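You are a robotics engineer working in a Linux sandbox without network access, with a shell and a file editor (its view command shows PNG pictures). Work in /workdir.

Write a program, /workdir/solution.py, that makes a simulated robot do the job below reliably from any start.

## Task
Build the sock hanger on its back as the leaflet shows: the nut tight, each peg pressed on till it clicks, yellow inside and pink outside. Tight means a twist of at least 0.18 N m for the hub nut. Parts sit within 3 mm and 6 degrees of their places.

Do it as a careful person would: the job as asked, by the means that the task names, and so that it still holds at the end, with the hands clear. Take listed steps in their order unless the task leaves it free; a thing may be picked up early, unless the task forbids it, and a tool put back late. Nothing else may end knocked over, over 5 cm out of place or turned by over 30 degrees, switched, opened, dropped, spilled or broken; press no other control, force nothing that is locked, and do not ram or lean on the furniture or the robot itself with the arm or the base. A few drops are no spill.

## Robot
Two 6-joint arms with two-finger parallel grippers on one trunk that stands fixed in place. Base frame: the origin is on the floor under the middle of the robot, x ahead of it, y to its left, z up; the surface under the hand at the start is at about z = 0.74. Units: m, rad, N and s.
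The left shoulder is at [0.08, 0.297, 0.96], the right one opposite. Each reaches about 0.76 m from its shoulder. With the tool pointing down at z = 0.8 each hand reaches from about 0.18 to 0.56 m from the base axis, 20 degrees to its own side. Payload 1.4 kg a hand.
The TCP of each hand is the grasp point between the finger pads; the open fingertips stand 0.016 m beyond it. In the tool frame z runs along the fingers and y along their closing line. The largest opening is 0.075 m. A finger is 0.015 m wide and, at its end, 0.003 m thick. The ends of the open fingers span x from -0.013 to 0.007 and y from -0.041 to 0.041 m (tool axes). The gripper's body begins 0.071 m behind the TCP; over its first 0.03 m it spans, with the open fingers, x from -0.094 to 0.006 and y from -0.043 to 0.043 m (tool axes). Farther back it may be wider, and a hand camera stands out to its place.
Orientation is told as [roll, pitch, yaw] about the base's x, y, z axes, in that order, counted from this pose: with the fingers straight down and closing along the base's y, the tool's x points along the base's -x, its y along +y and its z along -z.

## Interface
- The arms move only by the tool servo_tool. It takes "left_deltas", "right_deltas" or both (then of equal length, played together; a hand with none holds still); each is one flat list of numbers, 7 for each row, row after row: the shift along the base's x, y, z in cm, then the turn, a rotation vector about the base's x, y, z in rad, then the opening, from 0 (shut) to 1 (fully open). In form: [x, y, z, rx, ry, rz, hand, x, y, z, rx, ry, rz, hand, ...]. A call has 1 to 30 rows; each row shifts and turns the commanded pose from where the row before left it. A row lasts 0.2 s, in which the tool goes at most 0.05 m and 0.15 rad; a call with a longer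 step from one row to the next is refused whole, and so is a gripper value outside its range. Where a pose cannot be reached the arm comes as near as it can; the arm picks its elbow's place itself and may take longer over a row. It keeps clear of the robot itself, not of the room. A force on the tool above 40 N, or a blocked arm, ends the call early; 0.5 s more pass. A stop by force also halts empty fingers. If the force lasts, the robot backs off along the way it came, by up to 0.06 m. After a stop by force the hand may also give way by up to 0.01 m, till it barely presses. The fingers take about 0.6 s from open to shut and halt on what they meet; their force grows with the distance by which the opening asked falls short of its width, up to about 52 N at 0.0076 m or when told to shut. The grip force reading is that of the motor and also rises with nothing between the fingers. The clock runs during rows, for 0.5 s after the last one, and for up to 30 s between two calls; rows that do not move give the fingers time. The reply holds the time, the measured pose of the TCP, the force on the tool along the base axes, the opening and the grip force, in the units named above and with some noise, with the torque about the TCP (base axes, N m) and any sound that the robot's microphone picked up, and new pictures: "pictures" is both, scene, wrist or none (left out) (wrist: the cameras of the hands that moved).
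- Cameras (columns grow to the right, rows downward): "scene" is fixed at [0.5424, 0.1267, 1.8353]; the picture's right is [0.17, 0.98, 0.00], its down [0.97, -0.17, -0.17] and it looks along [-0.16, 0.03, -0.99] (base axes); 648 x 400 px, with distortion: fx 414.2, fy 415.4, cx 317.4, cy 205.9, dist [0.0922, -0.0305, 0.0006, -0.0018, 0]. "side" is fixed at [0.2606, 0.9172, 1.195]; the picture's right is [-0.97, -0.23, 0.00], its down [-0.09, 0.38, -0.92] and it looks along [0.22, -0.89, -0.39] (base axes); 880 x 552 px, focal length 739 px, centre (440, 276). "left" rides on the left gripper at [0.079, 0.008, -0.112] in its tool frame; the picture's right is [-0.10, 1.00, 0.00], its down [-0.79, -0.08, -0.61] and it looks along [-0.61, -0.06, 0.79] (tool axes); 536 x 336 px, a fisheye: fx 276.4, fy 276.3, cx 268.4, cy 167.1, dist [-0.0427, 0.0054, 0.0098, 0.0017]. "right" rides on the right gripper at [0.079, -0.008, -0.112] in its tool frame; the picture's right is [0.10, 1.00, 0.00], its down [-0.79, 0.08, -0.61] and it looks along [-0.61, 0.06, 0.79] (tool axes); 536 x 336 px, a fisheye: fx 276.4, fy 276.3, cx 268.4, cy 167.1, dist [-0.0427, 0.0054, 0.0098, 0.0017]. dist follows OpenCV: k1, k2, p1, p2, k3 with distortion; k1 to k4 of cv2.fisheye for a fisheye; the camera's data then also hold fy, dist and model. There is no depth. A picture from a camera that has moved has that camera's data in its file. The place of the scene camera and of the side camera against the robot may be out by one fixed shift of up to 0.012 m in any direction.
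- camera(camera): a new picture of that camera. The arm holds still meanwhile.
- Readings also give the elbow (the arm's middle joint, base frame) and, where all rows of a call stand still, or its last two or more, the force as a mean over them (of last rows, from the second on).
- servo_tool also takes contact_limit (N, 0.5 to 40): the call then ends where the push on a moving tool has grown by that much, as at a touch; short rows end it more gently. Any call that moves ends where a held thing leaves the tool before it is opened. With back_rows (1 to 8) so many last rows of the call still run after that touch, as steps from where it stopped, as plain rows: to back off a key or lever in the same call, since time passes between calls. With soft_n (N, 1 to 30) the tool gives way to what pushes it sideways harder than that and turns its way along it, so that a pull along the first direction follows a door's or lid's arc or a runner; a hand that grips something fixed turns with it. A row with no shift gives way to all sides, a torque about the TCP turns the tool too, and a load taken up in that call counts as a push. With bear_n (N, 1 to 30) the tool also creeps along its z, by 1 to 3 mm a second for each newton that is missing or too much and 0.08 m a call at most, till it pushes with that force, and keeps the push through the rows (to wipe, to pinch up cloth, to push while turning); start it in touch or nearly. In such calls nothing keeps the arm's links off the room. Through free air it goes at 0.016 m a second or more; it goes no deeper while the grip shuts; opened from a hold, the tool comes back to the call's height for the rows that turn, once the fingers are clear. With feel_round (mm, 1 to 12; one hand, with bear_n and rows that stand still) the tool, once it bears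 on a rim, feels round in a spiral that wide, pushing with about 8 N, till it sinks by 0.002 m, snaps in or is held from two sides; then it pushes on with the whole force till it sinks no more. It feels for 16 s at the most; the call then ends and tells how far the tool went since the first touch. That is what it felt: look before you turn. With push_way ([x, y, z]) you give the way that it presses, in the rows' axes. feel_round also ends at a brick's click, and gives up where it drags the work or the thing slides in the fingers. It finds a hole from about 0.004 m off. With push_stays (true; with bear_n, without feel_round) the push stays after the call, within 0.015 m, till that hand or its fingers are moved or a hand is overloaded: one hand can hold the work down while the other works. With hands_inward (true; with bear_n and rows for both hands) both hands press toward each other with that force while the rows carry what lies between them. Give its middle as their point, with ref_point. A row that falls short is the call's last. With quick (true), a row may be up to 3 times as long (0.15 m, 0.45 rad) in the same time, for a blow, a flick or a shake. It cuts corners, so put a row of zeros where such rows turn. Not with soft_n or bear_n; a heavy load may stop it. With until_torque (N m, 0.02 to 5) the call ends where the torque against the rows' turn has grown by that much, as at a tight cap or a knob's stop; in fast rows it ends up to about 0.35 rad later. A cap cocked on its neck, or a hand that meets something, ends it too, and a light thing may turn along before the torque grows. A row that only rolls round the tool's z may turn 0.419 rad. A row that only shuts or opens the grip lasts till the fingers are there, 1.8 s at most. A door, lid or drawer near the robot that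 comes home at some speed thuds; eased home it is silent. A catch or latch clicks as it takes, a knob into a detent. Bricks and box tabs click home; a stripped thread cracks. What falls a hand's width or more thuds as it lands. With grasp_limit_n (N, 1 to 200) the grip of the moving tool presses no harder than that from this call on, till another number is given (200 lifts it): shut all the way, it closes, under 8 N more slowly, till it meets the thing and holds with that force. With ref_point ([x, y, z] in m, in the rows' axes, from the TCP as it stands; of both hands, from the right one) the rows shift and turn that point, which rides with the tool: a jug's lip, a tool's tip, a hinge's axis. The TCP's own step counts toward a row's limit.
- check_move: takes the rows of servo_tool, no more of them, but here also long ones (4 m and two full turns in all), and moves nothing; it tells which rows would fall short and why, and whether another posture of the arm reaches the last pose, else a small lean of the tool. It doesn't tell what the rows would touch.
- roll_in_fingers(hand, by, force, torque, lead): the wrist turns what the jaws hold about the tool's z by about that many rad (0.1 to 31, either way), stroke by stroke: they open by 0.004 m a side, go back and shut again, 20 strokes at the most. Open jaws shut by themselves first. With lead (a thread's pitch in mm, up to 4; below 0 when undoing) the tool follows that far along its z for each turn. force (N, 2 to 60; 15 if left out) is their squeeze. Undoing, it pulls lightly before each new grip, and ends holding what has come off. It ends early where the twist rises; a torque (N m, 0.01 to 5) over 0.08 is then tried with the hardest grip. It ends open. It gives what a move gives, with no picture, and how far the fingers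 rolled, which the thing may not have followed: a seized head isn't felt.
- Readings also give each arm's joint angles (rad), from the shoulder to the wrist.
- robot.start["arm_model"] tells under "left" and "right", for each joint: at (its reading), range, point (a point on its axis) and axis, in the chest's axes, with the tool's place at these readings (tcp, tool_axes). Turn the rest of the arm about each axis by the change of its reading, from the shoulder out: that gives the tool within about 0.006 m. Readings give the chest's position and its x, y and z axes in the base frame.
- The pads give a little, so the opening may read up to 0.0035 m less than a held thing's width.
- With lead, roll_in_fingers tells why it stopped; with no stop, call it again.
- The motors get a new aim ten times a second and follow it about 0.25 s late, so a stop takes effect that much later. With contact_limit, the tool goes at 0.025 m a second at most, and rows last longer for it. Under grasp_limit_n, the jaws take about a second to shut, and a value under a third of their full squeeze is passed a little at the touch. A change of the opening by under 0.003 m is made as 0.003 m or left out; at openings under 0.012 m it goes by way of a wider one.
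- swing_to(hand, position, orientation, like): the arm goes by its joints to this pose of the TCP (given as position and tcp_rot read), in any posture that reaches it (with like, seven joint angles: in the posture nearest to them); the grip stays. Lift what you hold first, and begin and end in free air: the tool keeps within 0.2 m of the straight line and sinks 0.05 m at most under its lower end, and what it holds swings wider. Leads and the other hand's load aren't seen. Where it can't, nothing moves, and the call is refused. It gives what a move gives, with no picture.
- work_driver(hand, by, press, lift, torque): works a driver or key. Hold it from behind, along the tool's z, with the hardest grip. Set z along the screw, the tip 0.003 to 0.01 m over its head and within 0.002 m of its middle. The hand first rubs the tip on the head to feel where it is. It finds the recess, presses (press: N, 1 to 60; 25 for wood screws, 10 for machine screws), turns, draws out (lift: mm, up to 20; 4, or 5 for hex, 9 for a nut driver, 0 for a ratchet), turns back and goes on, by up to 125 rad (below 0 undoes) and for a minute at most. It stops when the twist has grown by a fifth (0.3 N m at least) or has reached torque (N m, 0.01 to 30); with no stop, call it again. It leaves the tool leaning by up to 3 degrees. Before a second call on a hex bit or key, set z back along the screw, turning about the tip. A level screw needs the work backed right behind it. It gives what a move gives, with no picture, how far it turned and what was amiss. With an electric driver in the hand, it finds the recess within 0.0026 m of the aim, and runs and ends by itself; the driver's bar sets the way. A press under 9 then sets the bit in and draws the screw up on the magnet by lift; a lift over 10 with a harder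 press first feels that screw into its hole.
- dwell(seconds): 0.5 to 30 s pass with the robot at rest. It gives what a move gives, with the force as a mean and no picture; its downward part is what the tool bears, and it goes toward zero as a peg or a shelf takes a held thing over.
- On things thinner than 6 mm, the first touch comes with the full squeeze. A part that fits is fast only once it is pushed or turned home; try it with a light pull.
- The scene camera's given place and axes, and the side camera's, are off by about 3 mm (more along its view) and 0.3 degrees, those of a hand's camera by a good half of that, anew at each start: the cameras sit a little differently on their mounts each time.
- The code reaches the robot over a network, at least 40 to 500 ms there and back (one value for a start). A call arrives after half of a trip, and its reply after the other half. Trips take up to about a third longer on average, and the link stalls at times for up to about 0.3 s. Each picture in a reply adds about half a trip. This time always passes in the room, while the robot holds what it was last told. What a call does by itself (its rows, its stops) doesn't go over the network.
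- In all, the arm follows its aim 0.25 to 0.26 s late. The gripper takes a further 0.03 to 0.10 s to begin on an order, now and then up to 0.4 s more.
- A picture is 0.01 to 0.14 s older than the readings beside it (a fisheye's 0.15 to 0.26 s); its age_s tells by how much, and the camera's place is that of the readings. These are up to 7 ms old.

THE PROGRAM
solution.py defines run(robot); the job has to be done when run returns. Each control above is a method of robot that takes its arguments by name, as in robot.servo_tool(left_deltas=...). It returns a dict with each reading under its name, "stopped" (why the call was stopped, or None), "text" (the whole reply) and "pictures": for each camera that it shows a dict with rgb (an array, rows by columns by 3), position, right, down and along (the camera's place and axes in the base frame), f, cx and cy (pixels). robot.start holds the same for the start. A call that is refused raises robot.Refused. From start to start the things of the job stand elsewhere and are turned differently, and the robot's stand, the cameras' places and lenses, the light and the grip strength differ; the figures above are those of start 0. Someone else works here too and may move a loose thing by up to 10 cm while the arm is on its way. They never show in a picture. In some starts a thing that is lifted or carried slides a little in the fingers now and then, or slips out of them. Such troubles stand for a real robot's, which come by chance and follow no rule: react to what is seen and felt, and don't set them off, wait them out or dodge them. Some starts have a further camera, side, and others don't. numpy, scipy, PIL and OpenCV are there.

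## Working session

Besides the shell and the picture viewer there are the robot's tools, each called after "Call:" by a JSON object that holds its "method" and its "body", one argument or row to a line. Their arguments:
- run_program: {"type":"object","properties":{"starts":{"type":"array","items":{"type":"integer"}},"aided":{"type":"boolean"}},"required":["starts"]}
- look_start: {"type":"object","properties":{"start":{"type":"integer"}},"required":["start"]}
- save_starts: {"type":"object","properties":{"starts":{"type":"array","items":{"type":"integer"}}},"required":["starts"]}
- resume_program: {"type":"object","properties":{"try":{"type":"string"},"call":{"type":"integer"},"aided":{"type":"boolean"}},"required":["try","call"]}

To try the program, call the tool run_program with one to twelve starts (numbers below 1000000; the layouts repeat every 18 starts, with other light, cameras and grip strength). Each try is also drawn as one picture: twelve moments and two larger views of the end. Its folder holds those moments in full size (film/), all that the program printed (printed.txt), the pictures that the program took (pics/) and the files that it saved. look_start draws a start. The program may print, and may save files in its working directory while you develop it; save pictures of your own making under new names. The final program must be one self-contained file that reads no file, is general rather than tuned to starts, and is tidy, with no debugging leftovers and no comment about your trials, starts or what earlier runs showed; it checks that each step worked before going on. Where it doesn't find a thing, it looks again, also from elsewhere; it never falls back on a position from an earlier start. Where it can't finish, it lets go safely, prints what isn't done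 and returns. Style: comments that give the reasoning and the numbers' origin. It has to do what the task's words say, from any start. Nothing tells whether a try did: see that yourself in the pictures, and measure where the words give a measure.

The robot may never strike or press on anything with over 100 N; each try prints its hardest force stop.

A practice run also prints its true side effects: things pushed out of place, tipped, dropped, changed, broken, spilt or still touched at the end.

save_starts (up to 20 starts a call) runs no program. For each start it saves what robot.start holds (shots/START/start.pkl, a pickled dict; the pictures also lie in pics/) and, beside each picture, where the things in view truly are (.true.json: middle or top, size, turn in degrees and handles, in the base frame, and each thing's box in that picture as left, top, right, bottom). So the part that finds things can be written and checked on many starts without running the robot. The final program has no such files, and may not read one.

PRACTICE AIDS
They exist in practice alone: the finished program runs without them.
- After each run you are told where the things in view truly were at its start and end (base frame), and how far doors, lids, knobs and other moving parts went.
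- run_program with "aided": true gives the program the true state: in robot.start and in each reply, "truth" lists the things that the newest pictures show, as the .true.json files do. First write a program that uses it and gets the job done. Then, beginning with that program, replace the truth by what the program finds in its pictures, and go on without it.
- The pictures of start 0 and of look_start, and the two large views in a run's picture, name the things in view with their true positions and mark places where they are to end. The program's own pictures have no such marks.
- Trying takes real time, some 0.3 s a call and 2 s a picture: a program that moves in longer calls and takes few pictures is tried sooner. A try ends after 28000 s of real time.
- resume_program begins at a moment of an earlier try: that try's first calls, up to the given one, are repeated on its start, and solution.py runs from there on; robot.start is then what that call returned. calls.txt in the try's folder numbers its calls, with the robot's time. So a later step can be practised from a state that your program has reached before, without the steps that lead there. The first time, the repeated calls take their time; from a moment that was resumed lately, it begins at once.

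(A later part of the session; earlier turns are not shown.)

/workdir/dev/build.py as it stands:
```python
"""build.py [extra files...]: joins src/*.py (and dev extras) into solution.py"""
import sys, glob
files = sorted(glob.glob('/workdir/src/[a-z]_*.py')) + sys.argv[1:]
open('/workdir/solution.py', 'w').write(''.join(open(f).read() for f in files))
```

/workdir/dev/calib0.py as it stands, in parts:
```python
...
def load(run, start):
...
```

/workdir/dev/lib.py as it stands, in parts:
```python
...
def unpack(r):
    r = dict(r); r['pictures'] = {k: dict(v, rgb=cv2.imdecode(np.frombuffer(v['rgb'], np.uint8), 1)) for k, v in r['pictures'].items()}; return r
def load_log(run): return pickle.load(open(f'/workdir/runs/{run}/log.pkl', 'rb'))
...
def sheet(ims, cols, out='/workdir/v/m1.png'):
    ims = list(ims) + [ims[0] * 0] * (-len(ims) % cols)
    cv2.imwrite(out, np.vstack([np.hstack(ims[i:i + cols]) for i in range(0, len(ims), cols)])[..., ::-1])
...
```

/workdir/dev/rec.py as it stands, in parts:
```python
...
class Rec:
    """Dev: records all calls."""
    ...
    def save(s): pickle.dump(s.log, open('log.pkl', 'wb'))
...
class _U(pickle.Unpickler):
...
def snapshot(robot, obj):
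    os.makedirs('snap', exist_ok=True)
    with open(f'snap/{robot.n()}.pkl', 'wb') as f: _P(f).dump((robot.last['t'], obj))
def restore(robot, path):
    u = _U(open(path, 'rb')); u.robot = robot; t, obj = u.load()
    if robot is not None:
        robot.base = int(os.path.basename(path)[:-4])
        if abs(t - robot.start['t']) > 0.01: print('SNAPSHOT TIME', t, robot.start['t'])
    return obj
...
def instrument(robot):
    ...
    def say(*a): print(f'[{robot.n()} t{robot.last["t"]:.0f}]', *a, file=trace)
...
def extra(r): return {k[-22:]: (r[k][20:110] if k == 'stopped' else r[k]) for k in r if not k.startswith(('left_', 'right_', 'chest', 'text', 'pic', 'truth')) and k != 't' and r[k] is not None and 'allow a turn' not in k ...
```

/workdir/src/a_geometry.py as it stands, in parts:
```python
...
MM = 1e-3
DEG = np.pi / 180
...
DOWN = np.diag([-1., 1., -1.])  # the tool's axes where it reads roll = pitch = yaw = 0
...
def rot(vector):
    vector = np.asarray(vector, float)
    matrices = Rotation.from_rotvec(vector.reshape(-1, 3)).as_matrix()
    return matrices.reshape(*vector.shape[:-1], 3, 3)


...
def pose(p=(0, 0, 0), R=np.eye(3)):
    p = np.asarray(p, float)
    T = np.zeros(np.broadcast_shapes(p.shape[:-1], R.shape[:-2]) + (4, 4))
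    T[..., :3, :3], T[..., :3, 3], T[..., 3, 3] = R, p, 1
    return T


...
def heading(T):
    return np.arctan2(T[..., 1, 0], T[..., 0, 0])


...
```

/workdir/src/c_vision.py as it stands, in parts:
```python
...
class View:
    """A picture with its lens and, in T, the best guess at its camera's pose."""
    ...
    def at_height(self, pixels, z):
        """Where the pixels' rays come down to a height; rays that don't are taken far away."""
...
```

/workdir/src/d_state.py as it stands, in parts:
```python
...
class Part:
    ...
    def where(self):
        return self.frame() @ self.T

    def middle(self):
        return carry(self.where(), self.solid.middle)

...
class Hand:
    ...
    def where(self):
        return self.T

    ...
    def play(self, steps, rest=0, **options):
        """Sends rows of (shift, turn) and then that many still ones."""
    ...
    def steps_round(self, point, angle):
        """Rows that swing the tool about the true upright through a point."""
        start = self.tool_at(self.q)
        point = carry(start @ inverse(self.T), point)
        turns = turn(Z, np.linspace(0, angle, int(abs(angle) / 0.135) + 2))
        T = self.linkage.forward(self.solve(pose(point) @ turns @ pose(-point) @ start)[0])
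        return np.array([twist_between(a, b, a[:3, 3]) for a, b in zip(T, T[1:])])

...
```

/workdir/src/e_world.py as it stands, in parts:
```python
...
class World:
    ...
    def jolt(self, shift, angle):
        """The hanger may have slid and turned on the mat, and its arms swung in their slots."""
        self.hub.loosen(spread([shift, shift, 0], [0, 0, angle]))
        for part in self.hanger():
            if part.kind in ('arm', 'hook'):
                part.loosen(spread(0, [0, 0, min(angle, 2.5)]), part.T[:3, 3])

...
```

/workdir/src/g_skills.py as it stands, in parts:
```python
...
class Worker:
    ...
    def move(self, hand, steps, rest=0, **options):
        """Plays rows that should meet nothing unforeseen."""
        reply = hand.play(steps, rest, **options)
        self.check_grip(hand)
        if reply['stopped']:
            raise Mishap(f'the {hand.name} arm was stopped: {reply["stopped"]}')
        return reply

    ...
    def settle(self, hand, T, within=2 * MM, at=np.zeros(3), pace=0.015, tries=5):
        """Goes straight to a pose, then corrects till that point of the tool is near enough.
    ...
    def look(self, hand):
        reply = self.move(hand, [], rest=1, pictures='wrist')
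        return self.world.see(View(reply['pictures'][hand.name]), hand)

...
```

```bash
cd /workdir; grep -v "  see" runs/021_start0/trace.txt | cut -c1-330; tail -5 runs/021_start0/printed.txt; ls runs/021_start0 runs/021_start0/snap; cat start0/pics/000_scene.true.json | head -c 1500
```

```text
[290 t742] nut [0.468, 0.047, 0.787] -84.0 t0 hub -101.0 rel 17.0 est [462.26  44.63 788.41]
[294 t748]    pressed 0.0244 [ 2.65 -1.21 10.92] [0.38, 0.11, -0.04]
[295 t754]    turned 3.29 6s [-0.5 -2.2 15.7] [-0.07, 0.17, 0.1] {} nut [0.468, 0.047, 0.786] 89.0 t0 hub -101.0 rel 190.0 tilt 1.2 [464.9   46.74 799.55]
[299 t763] nut [0.468, 0.047, 0.786] 89.0 t0 hub -101.0 rel 190.0 est [463.26  45.19 787.11]
[304 t769]    pressed 0.0248 [0.47 0.12 9.59] [0.39, 0.14, 0.01]
[305 t776]    turned 3.29 6s [ 0.  -1.4 16.7] [-0.13, 0.39, 0.05] {} nut [0.467, 0.048, 0.786] -99.0 t0 hub -101.0 rel 2.0 tilt 0.7 [463.68  47.73 795.68]
[309 t784] nut [0.467, 0.048, 0.786] -99.0 t0 hub -101.0 rel 2.0 est [462.87  46.24 786.68]
[312 t789]    pressed 0.0244 [ 2.77 -1.34 10.55] [0.42, 0.11, -0.02]
[313 t795]    turned 3.29 6s [-1.5 -2.2 15.5] [-0.03, 0.3, 0.09] {} nut [0.467, 0.048, 0.785] 71.0 t0 hub -101.0 rel 172.0 tilt 0.5 [463.15  47.45 797.81]
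[317 t803] nut [0.467, 0.048, 0.785] 71.0 t0 hub -101.0 rel 172.0 est [463.15  46.87 785.84]
[321 t809]    pressed 0.0237 [ 2.96 -1.2  11.22] [0.39, 0.08, 0.0]
[322 t814]    turned 3.29 6s [-0.6 -2.6 16. ] [-0.01, 0.34, 0.06] {} nut [0.467, 0.048, 0.785] -121.0 t0 hub -101.0 rel 340.0 tilt 0.1 [464.33  48.62 797.01]
[326 t823] nut [0.467, 0.048, 0.785] -117.0 t0 hub -101.0 rel 344.0 est [462.76  46.5  785.44]
[329 t828]    pressed 0.0233 [ 2.54 -0.95 10.39] [0.27, 0.14, 0.02]
[330 t834]    turned 3.29 6s [-0.8 -1.1 16. ] [-0.25, 0.05, 0.09] {} nut [0.466, 0.049, 0.784] 57.0 t0 hub -101.0 rel 158.0 tilt 0.8 [463.72  49.01 795.57]
[334 t842] nut [0.466, 0.049, 0.784] 57.0 t0 hub -101.0 rel 158.0 est [463.38  48.56 783.65]
[338 t848]    pressed 0.0241 [ 1.76 -0.48  9.86] [0.27, 0.14, 0.0]
[339 t853]    turned 3.30 6s [-1.1 -3.  15.2] [-0.1, 0.06, 0.07] {} nut [0.466, 0.05, 0.784] -127.0 t0 hub -101.0 rel 334.0 tilt 0.7 [462.33  49.32 792.67]
[343 t862] nut [0.466, 0.05, 0.784] -127.0 t0 hub -101.0 rel 334.0 est [463.57  50.2  782.32]
[350 t870]    pressed 0.0244 [ 1.66 -0.16 10.52] [0.32, 0.06, 0.03]
[351 t876]    turned 3.30 6s [-6.7  1.4 15. ] [-0.07, -0.05, 0.03] {} nut [0.466, 0.051, 0.783] 48.0 t0 hub -101.0 rel 149.0 tilt 0.3 [461.21  49.78 792.93]
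[355 t884] nut [0.466, 0.051, 0.783] 48.0 t0 hub -101.0 rel 149.0 est [468.65  55.83 782.24]
[361 t893]    pressed 0.0 [0.22 1.07 8.8 ] [0.11, 0.14, -0.02]
[362 t900]    turned 3.30 7s [ 2.8 -4.  13.7] [0.01, 0.46, 0.15] {} nut [0.459, 0.046, 0.783] 28.0 t0 hub -101.0 rel 129.0 tilt 5.3 [486.45  45.1  778.29]
[368 t911] REGAIN [468.68  55.93 746.65] yaw -8 tilt 0 -> [430.55  15.81 746.53] yaw -13 tilt 0
[368 t911] nut [0.433, 0.015, 0.783] 33.0 t0 hub -103.0 rel 136.0 est [429.57  13.75 784.46]
[374 t921]    pressed 0.0244 [ 2.99 -1.2  10.96] [0.38, 0.04, 0.02]
[375 t930]    turned 3.14 10s [-3.8  2.7  1.5] [-0.01, -0.01, 0.0] {'stopped': 'eft hand): the torque grew by the amount asked; the commanded pose is now the measured one', ' in row 25 (left hand)': 'the torque grew by the amount asked; the commanded pose is now the measured one'} nut [0.432, 0.017, 0.783] -150.0 t0 hub -103.0 r
[378 t938] REGAIN [429.46  13.81 746.5 ] yaw -16 tilt 0 -> [428.73  15.82 746.49] yaw -12 tilt 0
[378 t938] nut [0.432, 0.017, 0.783] -150.0 t0 hub -103.0 rel 313.0
runs/021_start0:
calls.txt
film
film.png
log.pkl
ov
pics
printed.txt
snap
solution.py
trace.txt

runs/021_start0/snap:
292.pkl
302.pkl
310.pkl
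319.pkl
327.pkl
336.pkl
348.pkl
359.pkl
372.pklcat: start0/pics/000_scene.true.json: No such file or directory
```

```bash
cd /workdir/dev; cat > main2.py <<'EOF'

def run(robot):
    robot = Rec(robot); say = instrument(robot)
    job, part = restore(robot, '/workdir/runs/021_start0/snap/372.pkl')
    hand = job.hands[0]
    def tr():
        ts = robot.last.get('truth', [])
        n, h = [[t for t in ts if name in t['name']] for name in ('nut', 'r hub')]
        return f"nut {n[0]['centre']} hub {h[0]['yaw']} rel {(n[0]['yaw'] - h[0]['yaw']) % 360}" if n and h else (n, h)
    try:
        def tool(h, yaw=0.75): return pose(part.where()[:3, 3] + (0.016 + 0.004 + h) * Z, rot(yaw * Z) @ DOWN)
        hand.opening = 0; hand.play([], 1)
        P = dict(bear_n=12, push_way=[0, 0, -1])
        hand.play([], 5, **P)
        r = hand.play(hand.steps_round(part.middle(), -2.3), pictures='wrist', **P); say(tr(), r['left_torque'], extra(r))
        hand.opening = 0.06; hand.play([], 2)
        job.move(hand, np.r_[[[0, 0, 0.004, 0, 0, 0]], hand.steps_round(part.middle(), 2.3)])
        job.jolt = None; job.world.jolt(2, 3)
        job.settle(hand, tool(0.0), 2 * MM); job.look(hand); job.settle(hand, tool(0), MM)
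        snapshot(robot, (job, part))
        hand.opening = 0; hand.play([], 1)
        P = dict(bear_n=22, push_way=[0, 0, -1])
        r = hand.play([], 5, **P); say('pressed', hand.width, hand.force, r['left_torque'])
        y0 = heading(hand.T)
        for k in range(26):
            r = hand.play(hand.steps_round(part.middle(), -0.08), rest=1, pictures='wrist', **P)
            tz = [r['left_torque'][2]] + [robot.dwell(seconds=0.5)['left_torque'][2] for _ in range(2)]
            say(f'{(y0 - heading(hand.T)) % 6.283 / DEG:.1f}', tz, hand.force, tr(), hand.width, extra(r))
    except Exception: print(traceback.format_exc()[-500:])
    finally: robot.save()
EOF
python build.py rec.py main2.py
```

```text
(no output)
```

Call:
{"method": "resume_program", "body": {
  "try": "021_start0",
  "call": 372,
  "aided": true
}}

```text
start 0: the program ran to its end; ended at 1024 s after 91 calls; force stops 0; side effects: socks nut is still touched; picture: runs/022_start0/film.png
truly, at the start (base frame, m): hanger hub middle [0.435, 0.118, 0.766], turned -95.0 degrees; hanger arm middle [0.343, 0.228, 0.759], turned 167.0 degrees; hanger arm middle [0.424, 0.275, 0.759], turned 0.0 degrees; hanger arm middle [0.402, -0.036, 0.759], turned 103.0 degrees; hanger arm middle [0.424, -0.125, 0.759], turned 0.0 degrees; hanger hook middle [0.556, -0.16, 0.755], turned 73.0 degrees; clamp disc middle [0.647, 0.386, 0.746], turned -11.0 degrees; hub nut middle [0.544, 0.386, 0.754], turned -84.0 degrees; yellow hanger peg middle [0.42, 0.385, 0.78], turned -90.0 degrees; yellow hanger peg middle [0.48, 0.445, 0.78], turned -90.0 degrees; yellow hanger peg middle [0.42, -0.185, 0.78], turned -90.0 degrees; yellow hanger peg middle [0.48, -0.245, 0.78], turned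 -90.0 degrees; pink hanger peg middle [0.48, 0.385, 0.78], turned -90.0 degrees; pink hanger peg middle [0.42, 0.445, 0.78], turned -90.0 degrees; pink hanger peg middle [0.48, -0.185, 0.78], turned -90.0 degrees; pink hanger peg middle [0.42, -0.245, 0.78], turned -90.0 degrees
truly, at the end (base frame, m): hanger hub middle [0.43, 0.019, 0.767], turned -113.0 degrees; hanger arm middle [0.396, 0.103, 0.759], turned 111.0 degrees; hanger arm middle [0.513, 0.055, 0.759], turned 25.0 degrees; hanger arm middle [0.346, -0.018, 0.759], turned -155.0 degrees; hanger arm middle [0.466, -0.065, 0.759], turned -65.0 degrees; hanger hook middle [0.497, -0.008, 0.755], turned -20.0 degrees; clamp disc middle [0.429, 0.018, 0.769], turned -77.0 degrees; hub nut middle [0.43, 0.019, 0.783], turned 143.0 degrees; yellow hanger peg middle [0.42, 0.385, 0.78], turned -90.0 degrees; yellow hanger peg middle [0.48, 0.445, 0.78], turned -90.0 degrees; yellow hanger peg middle [0.42, -0.185, 0.78], turned -90.0 degrees; yellow hanger peg middle [0.48, -0.245, 0.78], turned -90.0 degrees; pink hanger peg middle [0.48, 0.385, 0.78], turned -90.0 degrees; pink hanger peg middle [0.42, 0.445, 0.78], turned -90.0 degrees; pink hanger peg middle [0.48, -0.185, 0.78], turned -90.0 degrees; pink hanger peg middle [0.42, -0.245, 0.78], turned -90.0 degrees
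```

```bash
cd /workdir; grep -v "  see" runs/022_start0/trace.txt | cut -c1-230; tail -5 runs/022_start0/printed.txt
```

```text
[375 t924] nut [0.433, 0.015, 0.783] hub -103.0 rel 3.0 [-0.03, 0.4, 0.12] {}
[385 t939] pressed 0.0244 [ 0.85  0.9  16.59] [0.46, 0.14, 0.0]
[388 t942] 3.7 [0.08, 0.05, 0.08] [-0.2  3.7 22.2] nut [0.433, 0.015, 0.783] hub -103.0 rel 359.0 0.0244 {}
[391 t946] 8.5 [0.08, 0.05, 0.03] [-0.7  4.  20.8] nut [0.433, 0.015, 0.783] hub -104.0 rel 355.0 0.0244 {}
[394 t949] 12.9 [0.15, 0.07, 0.05] [-1.2  4.  22.7] nut [0.432, 0.014, 0.783] hub -104.0 rel 351.0 0.0244 {}
[397 t952] 17.1 [0.06, 0.05, 0.06] [ 1.2  2.9 22. ] nut [0.432, 0.014, 0.783] hub -104.0 rel 347.0 0.0244 {}
[400 t956] 21.8 [0.11, 0.08, 0.09] [ 0.3  3.5 21.9] nut [0.432, 0.014, 0.783] hub -104.0 rel 342.0 0.0244 {}
[403 t959] 26.6 [0.09, 0.03, 0.08] [-0.3  4.9 21.4] nut [0.432, 0.014, 0.783] hub -104.0 rel 337.0 0.0244 {}
[406 t962] 30.8 [0.13, 0.1, 0.09] [-0.8  3.1 22.9] nut [0.431, 0.014, 0.783] hub -105.0 rel 334.0 0.0244 {}
[409 t965] 35.2 [0.11, 0.09, 0.07] [-0.7  1.6 23.2] nut [0.431, 0.014, 0.783] hub -105.0 rel 329.0 0.0244 {}
[412 t968] 39.6 [0.17, 0.1, 0.08] [ 2.1  0.3 23.9] nut [0.431, 0.014, 0.783] hub -105.0 rel 325.0 0.0244 {}
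[415 t972] 44.1 [0.21, 0.12, 0.1] [ 3.5  0.1 21.6] nut [0.431, 0.014, 0.783] hub -106.0 rel 321.0 0.0244 {}
[418 t975] 48.5 [0.28, 0.13, 0.14] [-0.8  1.4 22.4] nut [0.43, 0.014, 0.783] hub -106.0 rel 316.0 0.0244 {}
[421 t978] 53.2 [0.15, 0.12, 0.07] [-1.4  2.2 21.2] nut [0.43, 0.014, 0.783] hub -107.0 rel 313.0 0.0244 {}
[424 t982] 57.5 [0.18, 0.14, 0.11] [-1.7  0.6 22.1] nut [0.43, 0.014, 0.783] hub -107.0 rel 308.0 0.0244 {}
[427 t985] 61.9 [0.19, 0.13, 0.14] [-1.1  1.  21.5] nut [0.43, 0.014, 0.783] hub -107.0 rel 304.0 0.0244 {}
[430 t988] 66.5 [0.19, 0.18, 0.13] [-0.5  1.1 22.1] nut [0.429, 0.015, 0.783] hub -108.0 rel 300.0 0.0244 {}
[433 t991] 71.2 [0.26, 0.14, 0.14] [-0.9  0.6 22. ] nut [0.429, 0.015, 0.783] hub -109.0 rel 296.0 0.0244 {}
[436 t995] 75.7 [0.19, 0.17, 0.13] [ 2.2 -1.2 23.6] nut [0.429, 0.015, 0.783] hub -109.0 rel 292.0 0.0244 {}
[439 t998] 80.1 [0.26, 0.26, 0.11] [ 0.  -1.2 22.6] nut [0.429, 0.016, 0.783] hub -110.0 rel 288.0 0.0244 {}
[442 t1001] 84.5 [0.26, 0.18, 0.16] [ 0.5 -1.1 23.8] nut [0.429, 0.016, 0.783] hub -110.0 rel 284.0 0.0244 {}
[445 t1004] 89.1 [0.27, 0.21, 0.16] [-1.6  0.4 22.9] nut [0.429, 0.016, 0.783] hub -110.0 rel 279.0 0.0244 {}
[448 t1008] 93.7 [0.3, 0.24, 0.22] [ 2.3 -2.8 23.7] nut [0.429, 0.017, 0.783] hub -111.0 rel 276.0 0.0244 {}
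[451 t1011] 98.3 [0.32, 0.24, 0.2] [-2.8  1.  22.7] nut [0.429, 0.017, 0.783] hub -111.0 rel 271.0 0.0244 {}
[454 t1014] 102.7 [0.36, 0.24, 0.19] [ 0.2 -2.9 23.7] nut [0.429, 0.017, 0.783] hub -112.0 rel 268.0 0.0244 {}
[457 t1017] 107.0 [0.39, 0.31, 0.21] [-2.3 -0.1 21.7] nut [0.429, 0.018, 0.783] hub -112.0 rel 264.0 0.0244 {}
[460 t1021] 111.3 [0.42, 0.31, 0.28] [ 0.9 -3.6 23.6] nut [0.429, 0.018, 0.783] hub -113.0 rel 261.0 0.0244 {}
[463 t1024] 116.2 [0.43, 0.29, 0.27] [-0.7 -2.5 23.6] nut [0.43, 0.019, 0.783] hub -113.0 rel 256.0 0.0244 {}
```

```bash
cd /workdir/dev; ls ../runs/022_start0/snap; cat > main2.py <<'EOF'

def run(robot):
    robot = Rec(robot); say = instrument(robot)
    job, part = restore(robot, '/workdir/runs/022_start0/snap/383.pkl')
    hand = job.hands[0]
    def tr():
        ts = robot.last.get('truth', [])
        n, h = [[t for t in ts if name in t['name']] for name in ('nut', 'r hub')]
        return f"nut {n[0]['centre']} hub {h[0]['yaw']} rel {(n[0]['yaw'] - h[0]['yaw']) % 360}" if n and h else (n, h)
    try:
        def tool(h, yaw=0.75): return pose(part.where()[:3, 3] + (0.016 + 0.004 + h) * Z, rot(yaw * Z) @ DOWN)
        for limit in (0.25, 0.25, 0.3, 0.4, 0.5, 0.65, 0.8):
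            hand.opening = 0; hand.play([], 1)
            P = dict(bear_n=22, push_way=[0, 0, -1])
            r = hand.play([], 5, **P); say('pressed', hand.width, hand.force, r['left_torque'])
            y0 = heading(hand.T); t0 = r['t']
            steps = np.repeat(hand.steps_round(part.middle(), -1.9) / 2, 2, 0)
            r = hand.play(steps, pictures='wrist', until_torque=limit, **P)
            a = (y0 - heading(hand.T)) % 6.283
            say(limit, f'{a / DEG:.1f} {r["t"] - t0:.1f}s', r['left_torque'], hand.force, tr(), hand.width, extra(r))
            hand.opening = 0.06; hand.play([], 2)
            job.move(hand, np.r_[[[0, 0, 0.004, 0, 0, 0]], hand.steps_round(part.middle(), a)])
            job.world.jolt(2, 3)
            job.settle(hand, tool(0.0), 2 * MM); job.look(hand); say('   after', tr()); job.settle(hand, tool(0), MM)
    except Exception: print(traceback.format_exc()[-500:])
    finally: robot.save()
EOF
python build.py rec.py main2.py
```

```text
383.pkl
```

Call:
{"method": "resume_program", "body": {
  "try": "022_start0",
  "call": 383,
  "aided": true
}}

```text
start 0: the program ran to its end; ended at 1057 s after 71 calls; force stops 0; side effects: none; picture: runs/023_start0/film.png
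truly, at the start (base frame, m): hanger hub middle [0.435, 0.118, 0.766], turned -95.0 degrees; hanger arm middle [0.343, 0.228, 0.759], turned 167.0 degrees; hanger arm middle [0.424, 0.275, 0.759], turned 0.0 degrees; hanger arm middle [0.402, -0.036, 0.759], turned 103.0 degrees; hanger arm middle [0.424, -0.125, 0.759], turned 0.0 degrees; hanger hook middle [0.556, -0.16, 0.755], turned 73.0 degrees; clamp disc middle [0.647, 0.386, 0.746], turned -11.0 degrees; hub nut middle [0.544, 0.386, 0.754], turned -84.0 degrees; yellow hanger peg middle [0.42, 0.385, 0.78], turned -90.0 degrees; yellow hanger peg middle [0.48, 0.445, 0.78], turned -90.0 degrees; yellow hanger peg middle [0.42, -0.185, 0.78], turned -90.0 degrees; yellow hanger peg middle [0.48, -0.245, 0.78], turned -90.0 degrees; pink hanger peg middle [0.48, 0.385, 0.78], turned -90.0 degrees; pink hanger peg middle [0.42, 0.445, 0.78], turned -90.0 degrees; pink hanger peg middle [0.48, -0.185, 0.78], turned -90.0 degrees; pink hanger peg middle [0.42, -0.245, 0.78], turned -90.0 degrees
truly, at the end (base frame, m): hanger hub middle [0.438, 0.015, 0.767], turned -101.0 degrees; hanger arm middle [0.387, 0.091, 0.759], turned 124.0 degrees; hanger arm middle [0.512, 0.069, 0.759], turned 38.0 degrees; hanger arm middle [0.364, -0.037, 0.759], turned -145.0 degrees; hanger arm middle [0.492, -0.059, 0.759], turned -53.0 degrees; hanger hook middle [0.51, 0.004, 0.755], turned -7.0 degrees; clamp disc middle [0.438, 0.014, 0.769], turned -65.0 degrees; hub nut middle [0.438, 0.015, 0.783], turned 88.0 degrees; yellow hanger peg middle [0.42, 0.385, 0.78], turned -90.0 degrees; yellow hanger peg middle [0.48, 0.445, 0.78], turned -90.0 degrees; yellow hanger peg middle [0.42, -0.185, 0.78], turned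 -90.0 degrees; yellow hanger peg middle [0.48, -0.245, 0.78], turned -90.0 degrees; pink hanger peg middle [0.48, 0.385, 0.78], turned -90.0 degrees; pink hanger peg middle [0.42, 0.445, 0.78], turned -90.0 degrees; pink hanger peg middle [0.48, -0.185, 0.78], turned -90.0 degrees; pink hanger peg middle [0.42, -0.245, 0.78], turned -90.0 degrees
```

```bash
cd /workdir; grep -v "  see" runs/023_start0/trace.txt | cut -c1-330; tail -5 runs/023_start0/printed.txt
```

```text
[385 t939] pressed 0.0244 [ 0.81  1.14 16.68] [0.47, 0.16, 0.03]
[386 t948] 0.25 71.3 8.5s [0.02, -0.04, -0.05] [ 3.9 -2.6  5.9] nut [0.432, 0.014, 0.783] hub -104.0 rel 292.0 0.0244 {'stopped': 'eft hand): the torque grew by the amount asked; the commanded pose is now the measured one', ' in row 22 (left hand)': 'the torque grew by the amount asked; the commanded pose is now the measured one
[391 t954]    after nut [0.432, 0.014, 0.783] hub -104.0 rel 292.0
[395 t960] pressed 0.0244 [ 1.69  1.06 16.03] [0.31, 0.05, -0.01]
[396 t962] 0.25 14.8 2.4s [-0.15, -0.22, 0.03] [-6.4  4.4  2.8] nut [0.431, 0.013, 0.783] hub -103.0 rel 288.0 0.0229 {'stopped': 'ft hand): the torque grew by the amount asked; the commanded pose is now the measured one', 'd in row 6 (left hand)': 'the torque grew by the amount asked; the commanded pose is now the measured one'
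[400 t966]    after nut [0.43, 0.013, 0.783] hub -103.0 rel 288.0
[406 t974] pressed 0.0244 [ 1.8   0.62 15.52] [0.41, 0.15, 0.02]
[407 t977] 0.3 25.8 3.5s [0.24, 0.28, -0.08] [ 6.3 -2.6  5.2] nut [0.429, 0.013, 0.783] hub -103.0 rel 278.0 0.0233 {'stopped': 'ft hand): the torque grew by the amount asked; the commanded pose is now the measured one', 'd in row 9 (left hand)': 'the torque grew by the amount asked; the commanded pose is now the measured one'}
[412 t983]    after nut [0.429, 0.013, 0.783] hub -103.0 rel 278.0
[415 t988] pressed 0.0248 [ 2.08  0.64 16.37] [0.4, 0.05, 0.01]
[416 t993] 0.4 41.4 5.0s [0.02, -0.09, -0.03] [ 3.3 -1.4  5.1] nut [0.428, 0.013, 0.783] hub -103.0 rel 263.0 0.0229 {'stopped': 'eft hand): the torque grew by the amount asked; the commanded pose is now the measured one', ' in row 13 (left hand)': 'the torque grew by the amount asked; the commanded pose is now the measured one'
[420 t998]    after nut [0.428, 0.013, 0.783] hub -103.0 rel 263.0
[427 t1006] pressed 0.0233 [ 0.65  0.64 15.57] [0.28, 0.02, 0.11]
[428 t1011] 0.5 23.7 4.7s [-0.01, 0.0, 0.07] [1.5 0.  5. ] nut [0.426, 0.013, 0.783] hub -104.0 rel 239.0 0.0233 {'stopped': 'ft hand): the torque grew by the amount asked; the commanded pose is now the measured one', 'd in row 9 (left hand)': 'the torque grew by the amount asked; the commanded pose is now the measured one'}
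[432 t1015]    after nut [0.426, 0.013, 0.783] hub -104.0 rel 239.0
[436 t1021] pressed 0.0248 [ 1.55  1.51 16.56] [0.43, 0.11, -0.03]
[437 t1025] 0.65 31.4 4.1s [-0.03, -0.04, 0.06] [-0.1  0.4  4.3] nut [0.426, 0.012, 0.783] hub -104.0 rel 231.0 0.0233 {'stopped': 'eft hand): the torque grew by the amount asked; the commanded pose is now the measured one', ' in row 11 (left hand)': 'the torque grew by the amount asked; the commanded pose is now the measured on
[441 t1030]    after nut [0.426, 0.012, 0.783] hub -104.0 rel 231.0
[443 t1034] pressed 0.0244 [ 0.19  1.16 16.09] [0.22, -0.13, 0.05]
[444 t1043] 0.8 105.2 9.4s [-0.02, 0.0, 0.53] [-2.9  0.9 22.9] nut [0.424, 0.013, 0.783] hub -110.0 rel 189.0 0.0244 {}
[450 t1052] REGAIN [421.34  10.   746.45] yaw -14 tilt 0 -> [432.71  12.61 746.55] yaw -10 tilt 0
[450 t1052]    after nut [0.438, 0.015, 0.783] hub -101.0 rel 189.0
```

```bash
cd /workdir/dev; python - <<'EOF'
import pickle
log = pickle.load(open('/workdir/runs/023_start0/log.pkl','rb'))
print(log[61][2]['text'][:1500])
keys=set()
for n,kw,r in log: keys|=set(r)
print(keys)
for i,(n,kw,r) in enumerate(log):
    if any(w in r['text'] for w in ('crack','sound','click','thud')): print(i, r['text'][:300])
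EOF
```

```text
t: 1043.4
left_position: [0.4154, -0.0002, 0.7885]
left_tcp_rot: [0.016, -0.063, -1.065]
left_wrist_force: [-2.9, 0.9, 22.9]
left_torque: [-0.02, 0.0, 0.53]
left_width: 0.0244
left_gripper_force: 51.6
left_joint angles: [0.73, 1.033, 0.0, 1.033, 1.011, 1.564, -0.333]
left_elbow: [0.2439, 0.1349, 1.0949]
right_position: [0.2627, -0.5722, 0.9995]
right_tcp_rot: [0.002, 0.004, -0.874]
right_wrist_force: [0.1, -0.5, -0.5]
right_torque: [0.01, -0.01, -0.02]
right_width: 0.0747
right_gripper_force: 0.1
right_joint angles: [-0.925, 0.452, 0.0, 1.19, 1.503, 1.569, -0.051]
right_elbow: [0.141, -0.408, 1.1979]
left joints allow a turn about the tool's z of: [1.571, -2.443]
chest position: [-0.0005, 0.0, 0.9599]
chest axes: [[1.0, 0.0, 0.0004], [0.0, 1.0, 0.0], [-0.0004, 0.0, 1.0]]
{'stopped in row 22 (left hand)', "left joints allow a turn about the tool's z of", 'right_joint angles', 'left_wrist_force', 'arm_model', 'left_mean force', 'chest axes', 'right_mean force', 'stopped in row 6 (left hand)', 'right_width', 'stopped in row 9 (left hand)', 'truth', 'stopped', 'chest position', 'left_position', 'left_width', 'left_tcp_rot', 't', 'right_torque', 'stopped in row 11 (left hand)', 'left_gripper_force', 'right_position', 'right_tcp_rot', 'right_elbow', 'left_joint angles', 'left_elbow', 'right_wrist_force', 'pictures', 'stopped in row 13 (left hand)', 'right_gripper_force', 'text', 'left_torque'}
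```

```bash
cd /workdir/dev; cat > t_arms.py <<'EOF'
import pickle, sys, numpy as np
for run in sys.argv[1:]:
    log = pickle.load(open(f'/workdir/runs/{run}/log.pkl','rb')); last=None
    for i,(n,kw,r) in enumerate(log):
        if not r['pictures']: continue
        ts = r.get('truth', []); ts = ts['things'] if isinstance(ts, dict) else ts
        hub=[t for t in ts if t['name']=='hanger hub']
        if not hub: continue
        h=hub[0]; out={}
        for t in ts:
            if t['name'] in('hanger arm','hanger hook'):
                d=np.array(t['centre'])-h['centre']
                if np.hypot(*d[:2])<0.1:
                    a=(t['yaw']-h['yaw']-90)%360; s=round(a/45)*45; out[s%360]=round(a-s)
        line=(h['centre'],h['yaw'],sorted(out.items()))
        if line!=last: print(run[:3],i,*line)
        last=line
print(hub, [t for t in ts if t['name']=='hanger arm'][0])
EOF
python t_arms.py 023_start0
```

```text
023 3 [0.432, 0.014, 0.767] -104.0 [(0, 4), (45, 3), (135, -2), (225, -2), (315, 4)]
023 13 [0.431, 0.013, 0.767] -103.0 [(0, 4), (45, 3), (135, -3), (225, -2), (315, 3)]
023 17 [0.43, 0.013, 0.767] -103.0 [(0, 4), (45, 3), (135, -3), (225, -2), (315, 4)]
023 24 [0.429, 0.013, 0.767] -103.0 [(0, 4), (45, 3), (135, -2), (225, -1), (315, 4)]
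023 33 [0.428, 0.013, 0.767] -103.0 [(0, 4), (45, 3), (135, -2), (225, -1), (315, 3)]
023 45 [0.426, 0.013, 0.767] -104.0 [(0, 4), (45, 3), (135, -2), (225, -1), (315, 3)]
023 54 [0.426, 0.012, 0.767] -104.0 [(0, 4), (45, 3), (135, -2), (225, -1), (315, 3)]
023 61 [0.424, 0.013, 0.767] -110.0 [(0, 4), (45, 4), (135, 0), (225, 1), (315, 3)]
023 67 [0.438, 0.015, 0.767] -101.0 [(0, 4), (45, 4), (135, 0), (225, 1), (315, 3)]
[{'name': 'hanger hub', 'centre': [0.438, 0.015, 0.767], 'size': [0.088, 0.086, 0.039], 'yaw': -101.0, 'tilt': 0, 'foot_top_z': [0.747, 0.786]}] {'name': 'hanger arm', 'centre': [0.387, 0.091, 0.759], 'size': [0.142, 0.013, 0.024], 'yaw': 124.0, 'tilt': 0, 'foot_top_z': [0.747, 0.771]}
```

```bash
cd /workdir/dev; ls ../runs | tail -12; python t_arms.py 015_start0 | tail -9 | cut -c1-120;  python t_arms.py 016_start5 017_start0 019_start0 021_start0 2>&1| cut -c1-120 | awk 'NR%2==0' | tail -40
```

```text
013_start0
014_start0
015_start0
015_start5
016_start0
017_start0
018_start0
019_start0
020_start0
021_start0
022_start0
023_start0
015 72 [0.448, 0.04, 0.766] -90.0 [(45, 0)]
015 98 [0.448, 0.04, 0.766] -90.0 [(45, 0), (135, 0)]
015 109 [0.449, 0.039, 0.766] -89.0 [(45, -1), (135, -1)]
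015 120 [0.449, 0.039, 0.766] -89.0 [(45, -1), (135, -1), (315, 0)]
015 130 [0.449, 0.039, 0.766] -89.0 [(45, 0), (135, -1), (315, -1)]
015 140 [0.449, 0.039, 0.766] -89.0 [(45, 0), (135, -1), (225, -1), (315, -1)]
015 143 [0.449, 0.039, 0.766] -89.0 [(45, 0), (135, -1), (225, 0), (315, -1)]
015 154 [0.449, 0.039, 0.766] -90.0 [(45, 1), (135, 0), (225, -1), (315, 0)]
[{'name': 'hanger hub', 'centre': [0.449, 0.039, 0.766], 'size': [0.088, 0.086, 0.039], 'yaw': -90.0, 'tilt': 0, 'foot_t
  File "/workdir/dev/t_arms.py", line 3, in <module>
                      ~~~~^^^^^^^^^^^^^^^^^^^^^^^^^^^^^^^^^^^^^
```

```bash
cd /workdir/dev; python t_arms.py 016_start0 017_start0 019_start0 021_start0 2>&1| cut -c1-120 | awk 'NR%2==0' | tail -40
```

```text
016 15 [0.449, 0.039, 0.766] -90.0 [(0, 0), (45, 1), (135, 0), (225, -1), (315, 0)]
016 41 [0.44, 0.036, 0.766] -92.0 [(0, 2), (45, 1), (135, -1), (225, 3), (315, 3)]
016 51 [0.435, 0.035, 0.766] -93.0 [(0, 1), (45, 1), (135, -2), (225, 3), (315, 3)]
016 66 [0.431, 0.034, 0.766] -93.0 [(0, 1), (45, 0), (135, -3), (225, 3), (315, 3)]
017 0 [0.449, 0.039, 0.766] -90.0 [(45, 1), (135, 0), (225, -1), (315, 0)]
017 29 [0.449, 0.039, 0.766] -90.0 [(0, 0), (45, 1), (135, 1), (225, -1), (315, 0)]
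019 0 [0.451, 0.04, 0.766] -90.0 [(0, 0), (45, 1), (135, 2), (225, -1), (315, -1)]
019 24 [0.458, 0.041, 0.766] -95.0 [(0, 2), (45, 2), (135, 2), (225, 1), (315, 2)]
019 42 [0.465, 0.044, 0.766] -99.0 [(0, 3), (45, 3), (135, 3), (225, 3), (315, 3)]
021 4 [0.468, 0.047, 0.766] -101.0 [(0, 3), (45, 3), (135, 3), (225, 3), (315, 3)]
021 27 [0.467, 0.048, 0.766] -101.0 [(0, 3), (45, 2), (135, 3), (225, 3), (315, 3)]
021 44 [0.466, 0.049, 0.766] -101.0 [(0, 2), (45, 2), (135, 3), (225, 3), (315, 3)]
021 65 [0.466, 0.051, 0.766] -101.0 [(0, 1), (45, 1), (135, 3), (225, 3), (315, 3)]
021 82 [0.433, 0.015, 0.766] -103.0 [(0, 3), (45, 3), (135, -3), (225, -3), (315, 3)]
[{'name': 'hanger hub', 'centre': [0.433, 0.017, 0.767], 'size': [0.088, 0.086, 0.039], 'yaw': -103.0, 'tilt': 0, 'foot_
```

```bash
cd /workdir/dev; cat > t_v.py <<'EOF'
from lib import *
run=sys.argv[1]; log=load_log(run)
ims=[]
for i in map(int,sys.argv[2:]):
    p=unpack(log[i][2])['pictures']; im=list(p.values())[0]['rgb']
    im=cv2.resize(im[90:290,150:390],None,fx=2,fy=2,interpolation=cv2.INTER_CUBIC); cv2.putText(im,str(i),(5,20),0,0.7,(255,0,0),2); ims.append(im)
sheet(ims,3)
EOF
python t_v.py 023_start0 3 8 33 45 54 61
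```

```text
(no output)
```

View /workdir/v/m1.png

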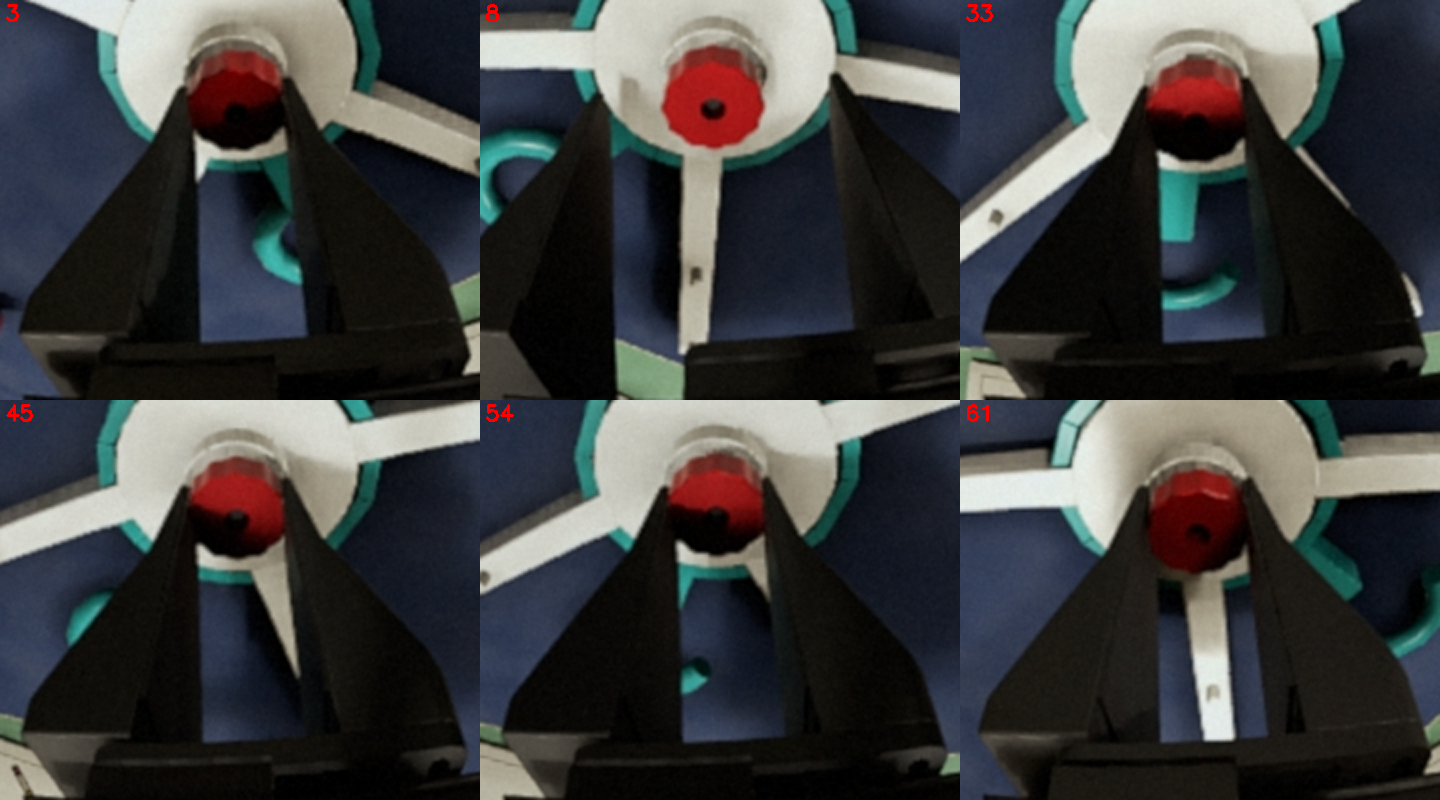

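```bash
cd /workdir; for r in 018 019; do grep -v "  see" runs/${r}_start0/trace.txt | cut -c1-300 | head -20; echo; done; sed -n '/^def run/,$p' runs/019_start0/solution.py
```

```text
[225 t474]     inhand [ 0.85 -0.08 20.08] err [ 4.79  1.64 -1.25  0.   -0.29] carrier err [ 5.11  0.86  0.1  -0.38 -0.28] REL [-0.32  0.77 -1.34]
[228 t479]     inhand [ 0.67 -0.25 20.31] err [ 4.73  1.15 -0.18  0.    0.41] carrier err [ 5.04  0.76  0.09 -0.4  -0.28] REL [-0.3   0.39 -0.26]
[231 t485] PRESS nut 6 {} 3s [ 0.23  0.24 12.22]  -> [0.07 0.08 4.32] rot [-0.14  0.02  0.13] depth 3.8 f 5.5 {}
[232 t487] PRESS nut 6 {} 3s [0.07 0.08 4.32]  -> [0.22 0.16 4.22] rot [-0.15  0.02  0.13] depth 3.5 f 7.6 {}
[232 t487] room [-0.99, -0.48, 0.03, 0.54, 0.7, 0.75, 0.77, 0.75, 0.71, 0.64, 0.14, -0.37, -0.88]
[233 t488] nut [([0.45, 0.04, 0.789], -82.0, 0)] hub [([0.45, 0.04, 0.766], -90.0, 0)]
[234 t490] turn [1.46 0.87 4.55] rot [ -1.13   0.81 -28.01] depth 3.3 [-4.46  1.97  7.29] [0.18, -0.18, 0.05] {} nut [([0.451, 0.04, 0.789], -110.0, 1)] hub [([0.45, 0.04, 0.767], -90.0, 1)]
[235 t492] turn [2.59 0.94 5.47] rot [ -2.17   1.75 -56.91] depth 2.4 [-3.91  1.87  7.15] [0.12, -0.17, 0.02] {} nut [([0.452, 0.04, 0.79], -139.0, 2)] hub [([0.451, 0.04, 0.768], -90.0, 2)]
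[236 t494] turn [3.65 0.81 6.02] rot [ -3.45   2.88 -85.68] depth 1.7 [-2.39  1.76  7.92] [0.09, -0.26, 0.06] {} nut [([0.453, 0.04, 0.791], -168.0, 3)] hub [([0.452, 0.04, 0.769], -90.0, 3)]
[240 t498] nut [([0.451, 0.04, 0.789], -168.0, 0)] hub [([0.451, 0.04, 0.766], -90.0, 0)]

[240 t498] [-0.24, 0.29, 0.59, 0.51, 0.39, 0.35, 0.45, 0.54, 0.52, 0.01, -0.52, -1.07, -0.54]
[242 t503] nut [([0.451, 0.04, 0.789], -168.0, 0)] hub [([0.451, 0.04, 0.766], -90.0, 0)] est [446.83  39.07 789.28]
[248 t550] 40s [ 1.75  0.23 19.51] yaw -2.74 w 0.0248 {'stopped': 'the arm has no room for the strokes', 't': 549.5, 'fingers rolled': 2.81, 'strokes': 6}
[255 t562] nut [([0.454, 0.042, 0.788], 35.0, 0)] hub [([0.454, 0.042, 0.766], -94.0, 0)] est [449.53  40.58 788.35]
[260 t597] 30s [ 1.45 -2.96 18.6 ] yaw -2.76 w 0.0244 {'stopped': 'the arm has no room for the strokes', 't': 597.3, 'fingers rolled': 2.374, 'strokes': 5}
[264 t605] nut [([0.458, 0.041, 0.788], -98.0, 0)] hub [([0.458, 0.041, 0.766], -95.0, 0)] est [453.84  40.44 788.37]
[267 t647] 39s [ 4.04 -0.02 19.95] yaw -2.74 w 0.0252 {'stopped': 'the arm has no room for the strokes', 't': 647.4, 'fingers rolled': 2.723, 'strokes': 6}
[271 t655] nut [([0.461, 0.042, 0.787], 112.0, 0)] hub [([0.461, 0.042, 0.766], -97.0, 0)] est [458.14  40.94 786.95]
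[277 t690] 29s [-1.76 -2.05 18.14] yaw -2.75 w 0.0252 {'stopped': 'the arm has no room for the strokes', 't': 690.4, 'fingers rolled': 1.798, 'strokes': 5}
[282 t699] nut [([0.465, 0.044, 0.787], 15.0, 0)] hub [([0.465, 0.044, 0.766], -99.0, 0)] est [461.25  42.95 787.23]
[285 t732] 29s [-1.46 -1.77 18.46] yaw -2.75 w 0.0241 {'stopped': 'the arm has no room for the strokes', 't': 731.6, 'fingers rolled': 1.798, 'strokes': 5}
[287 t734] nut [([0.468, 0.047, 0.787], -84.0, 0)] hub [([0.468, 0.047, 0.766], -101.0, 0)]

def run(robot):
    robot = Rec(robot); say = instrument(robot)
    job, part = restore(robot, '/workdir/runs/018_start0/snap/240.pkl')
    hand = job.hands[0]
    def tr(name):
        ts = robot.last.get('truth', [])
        return [(t['centre'], t['yaw'], t['tilt']) for t in ts if name in t['name']]
    try:
        def tool(h, yaw=-0.6): return pose(part.where()[:3, 3] + (0.016 + 0.004 + h) * Z, rot(yaw * Z) @ DOWN)
        say([round(float(hand.solve(tool(0, a))[1]), 2) for a in np.arange(-3, 3.1, 0.5)])
        for k in range(5):
            hand.opening = 0.04
            job.settle(hand, tool(0.02), 2 * MM); job.look(hand); say('nut', tr('nut'), 'hub', tr('r hub'), 'est', part.middle() / MM)
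            job.settle(hand, tool(0), MM)
            t0 = robot.last['t']
            r = robot.roll_in_fingers(hand=hand.name, by=12.0, force=15, lead=1.0); hand.read(r)
            say(f'{r["t"] - t0:.0f}s', (hand.T[:3, 3] - part.where()[:3, 3]) / MM, f'yaw {heading(hand.T @ pose(R=DOWN)):.2f} w {hand.width}', {k: r[k] for k in r if not k.startswith(('left_', 'right_', 'chest', 'text', 'pic', 'truth'))})
            hand.opening = 0.04
            job.settle(hand, raised(hand.T, 0.02), 5 * MM); job.hub.loosen(spread([3, 3, 0], [0, 0, 5])); part.loosen(spread([0, 0, 2], 0))
            snapshot(robot, (job, part))
        job.look(hand); say('nut', tr('nut'), 'hub', tr('r hub'))
    except Exception: print(traceback.format_exc()[-500:])
    finally: robot.save()
```

```bash
cd /workdir/dev; python - <<'EOF'
import pickle
for run in ('015_start5','015_start0'):
    log = pickle.load(open(f'/workdir/runs/{run}/log.pkl','rb'))
    print(run, max(r.get('left_gripper_force',0) for n,kw,r in log), max(r.get('right_gripper_force',0) for n,kw,r in log), log[-1][2]['t'])
EOF
python - <<'EOF'
import cv2,numpy as np
a=cv2.imread('/workdir/start0/pics/000_scene.png'); b=cv2.imread('/workdir/start0/pics/000_side.png')
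a=cv2.resize(a,None,fx=552/400,fy=552/400)
cv2.imwrite('/workdir/v/m1.png',np.hstack([a,b]))
EOF
```

```text
015_start5 51.7 51.5 405.0
015_start0 53.0 52.4 372.6
```

View /workdir/v/m1.png

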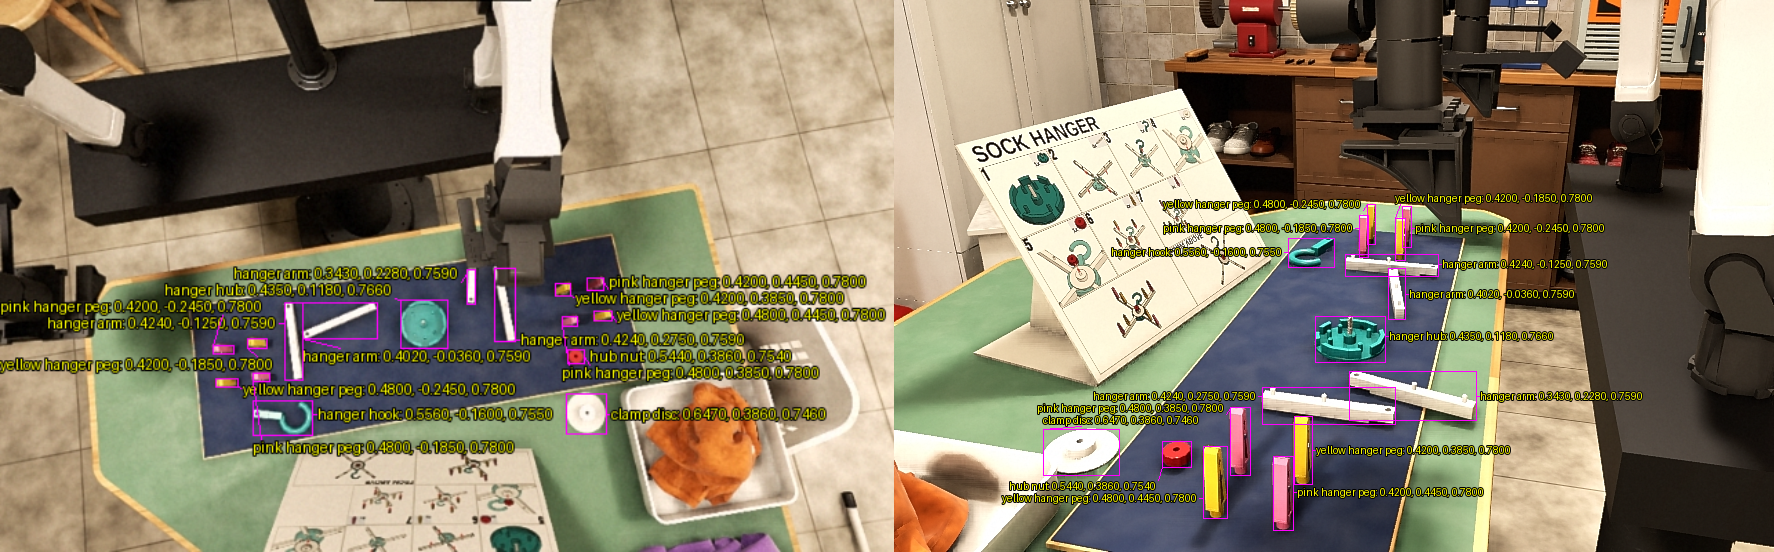

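```bash
cd /workdir/dev; python - <<'EOF'
from lib import *
st=pickle.load(open('/workdir/shots/0/start.pkl','rb'))
sc=View(st['pictures']['scene']); sd=View(st['pictures']['side'])
for z in (0.80,0.84,0.88,0.92):
    print(z, sc.at_height(np.array([[73,218],[567,132]])/1.38,z)[:,:2].ravel()*1000, sd.at_height(np.array([[1567-894,175.],[1617-894,475]]),z)[:,:2].ravel()*1000)
print(np.array(st['arm_model']['left']['point'])+st['chest position'])
EOF
```

```text
0.8 [ 138.46 -472.85  125.62  449.01] [ 144.54 -583.35  148.49  375.46]
0.84 [ 154.06 -449.68  141.72  436.56] [ 156.29 -431.39  159.84  430.32]
0.88 [ 169.67 -426.52  157.83  424.1 ] [ 168.05 -279.44  171.19  485.18]
0.92 [ 185.28 -403.36  173.93  411.65] [ 179.8  -127.49  182.55  540.04]
[[0.06 0.3  0.92]
 [0.08 0.3  0.96]
 [0.08 0.3  0.96]
 [0.1  0.29 1.22]
 [0.35 0.25 1.23]
 [0.39 0.25 1.15]
 [0.35 0.25 1.12]]
```

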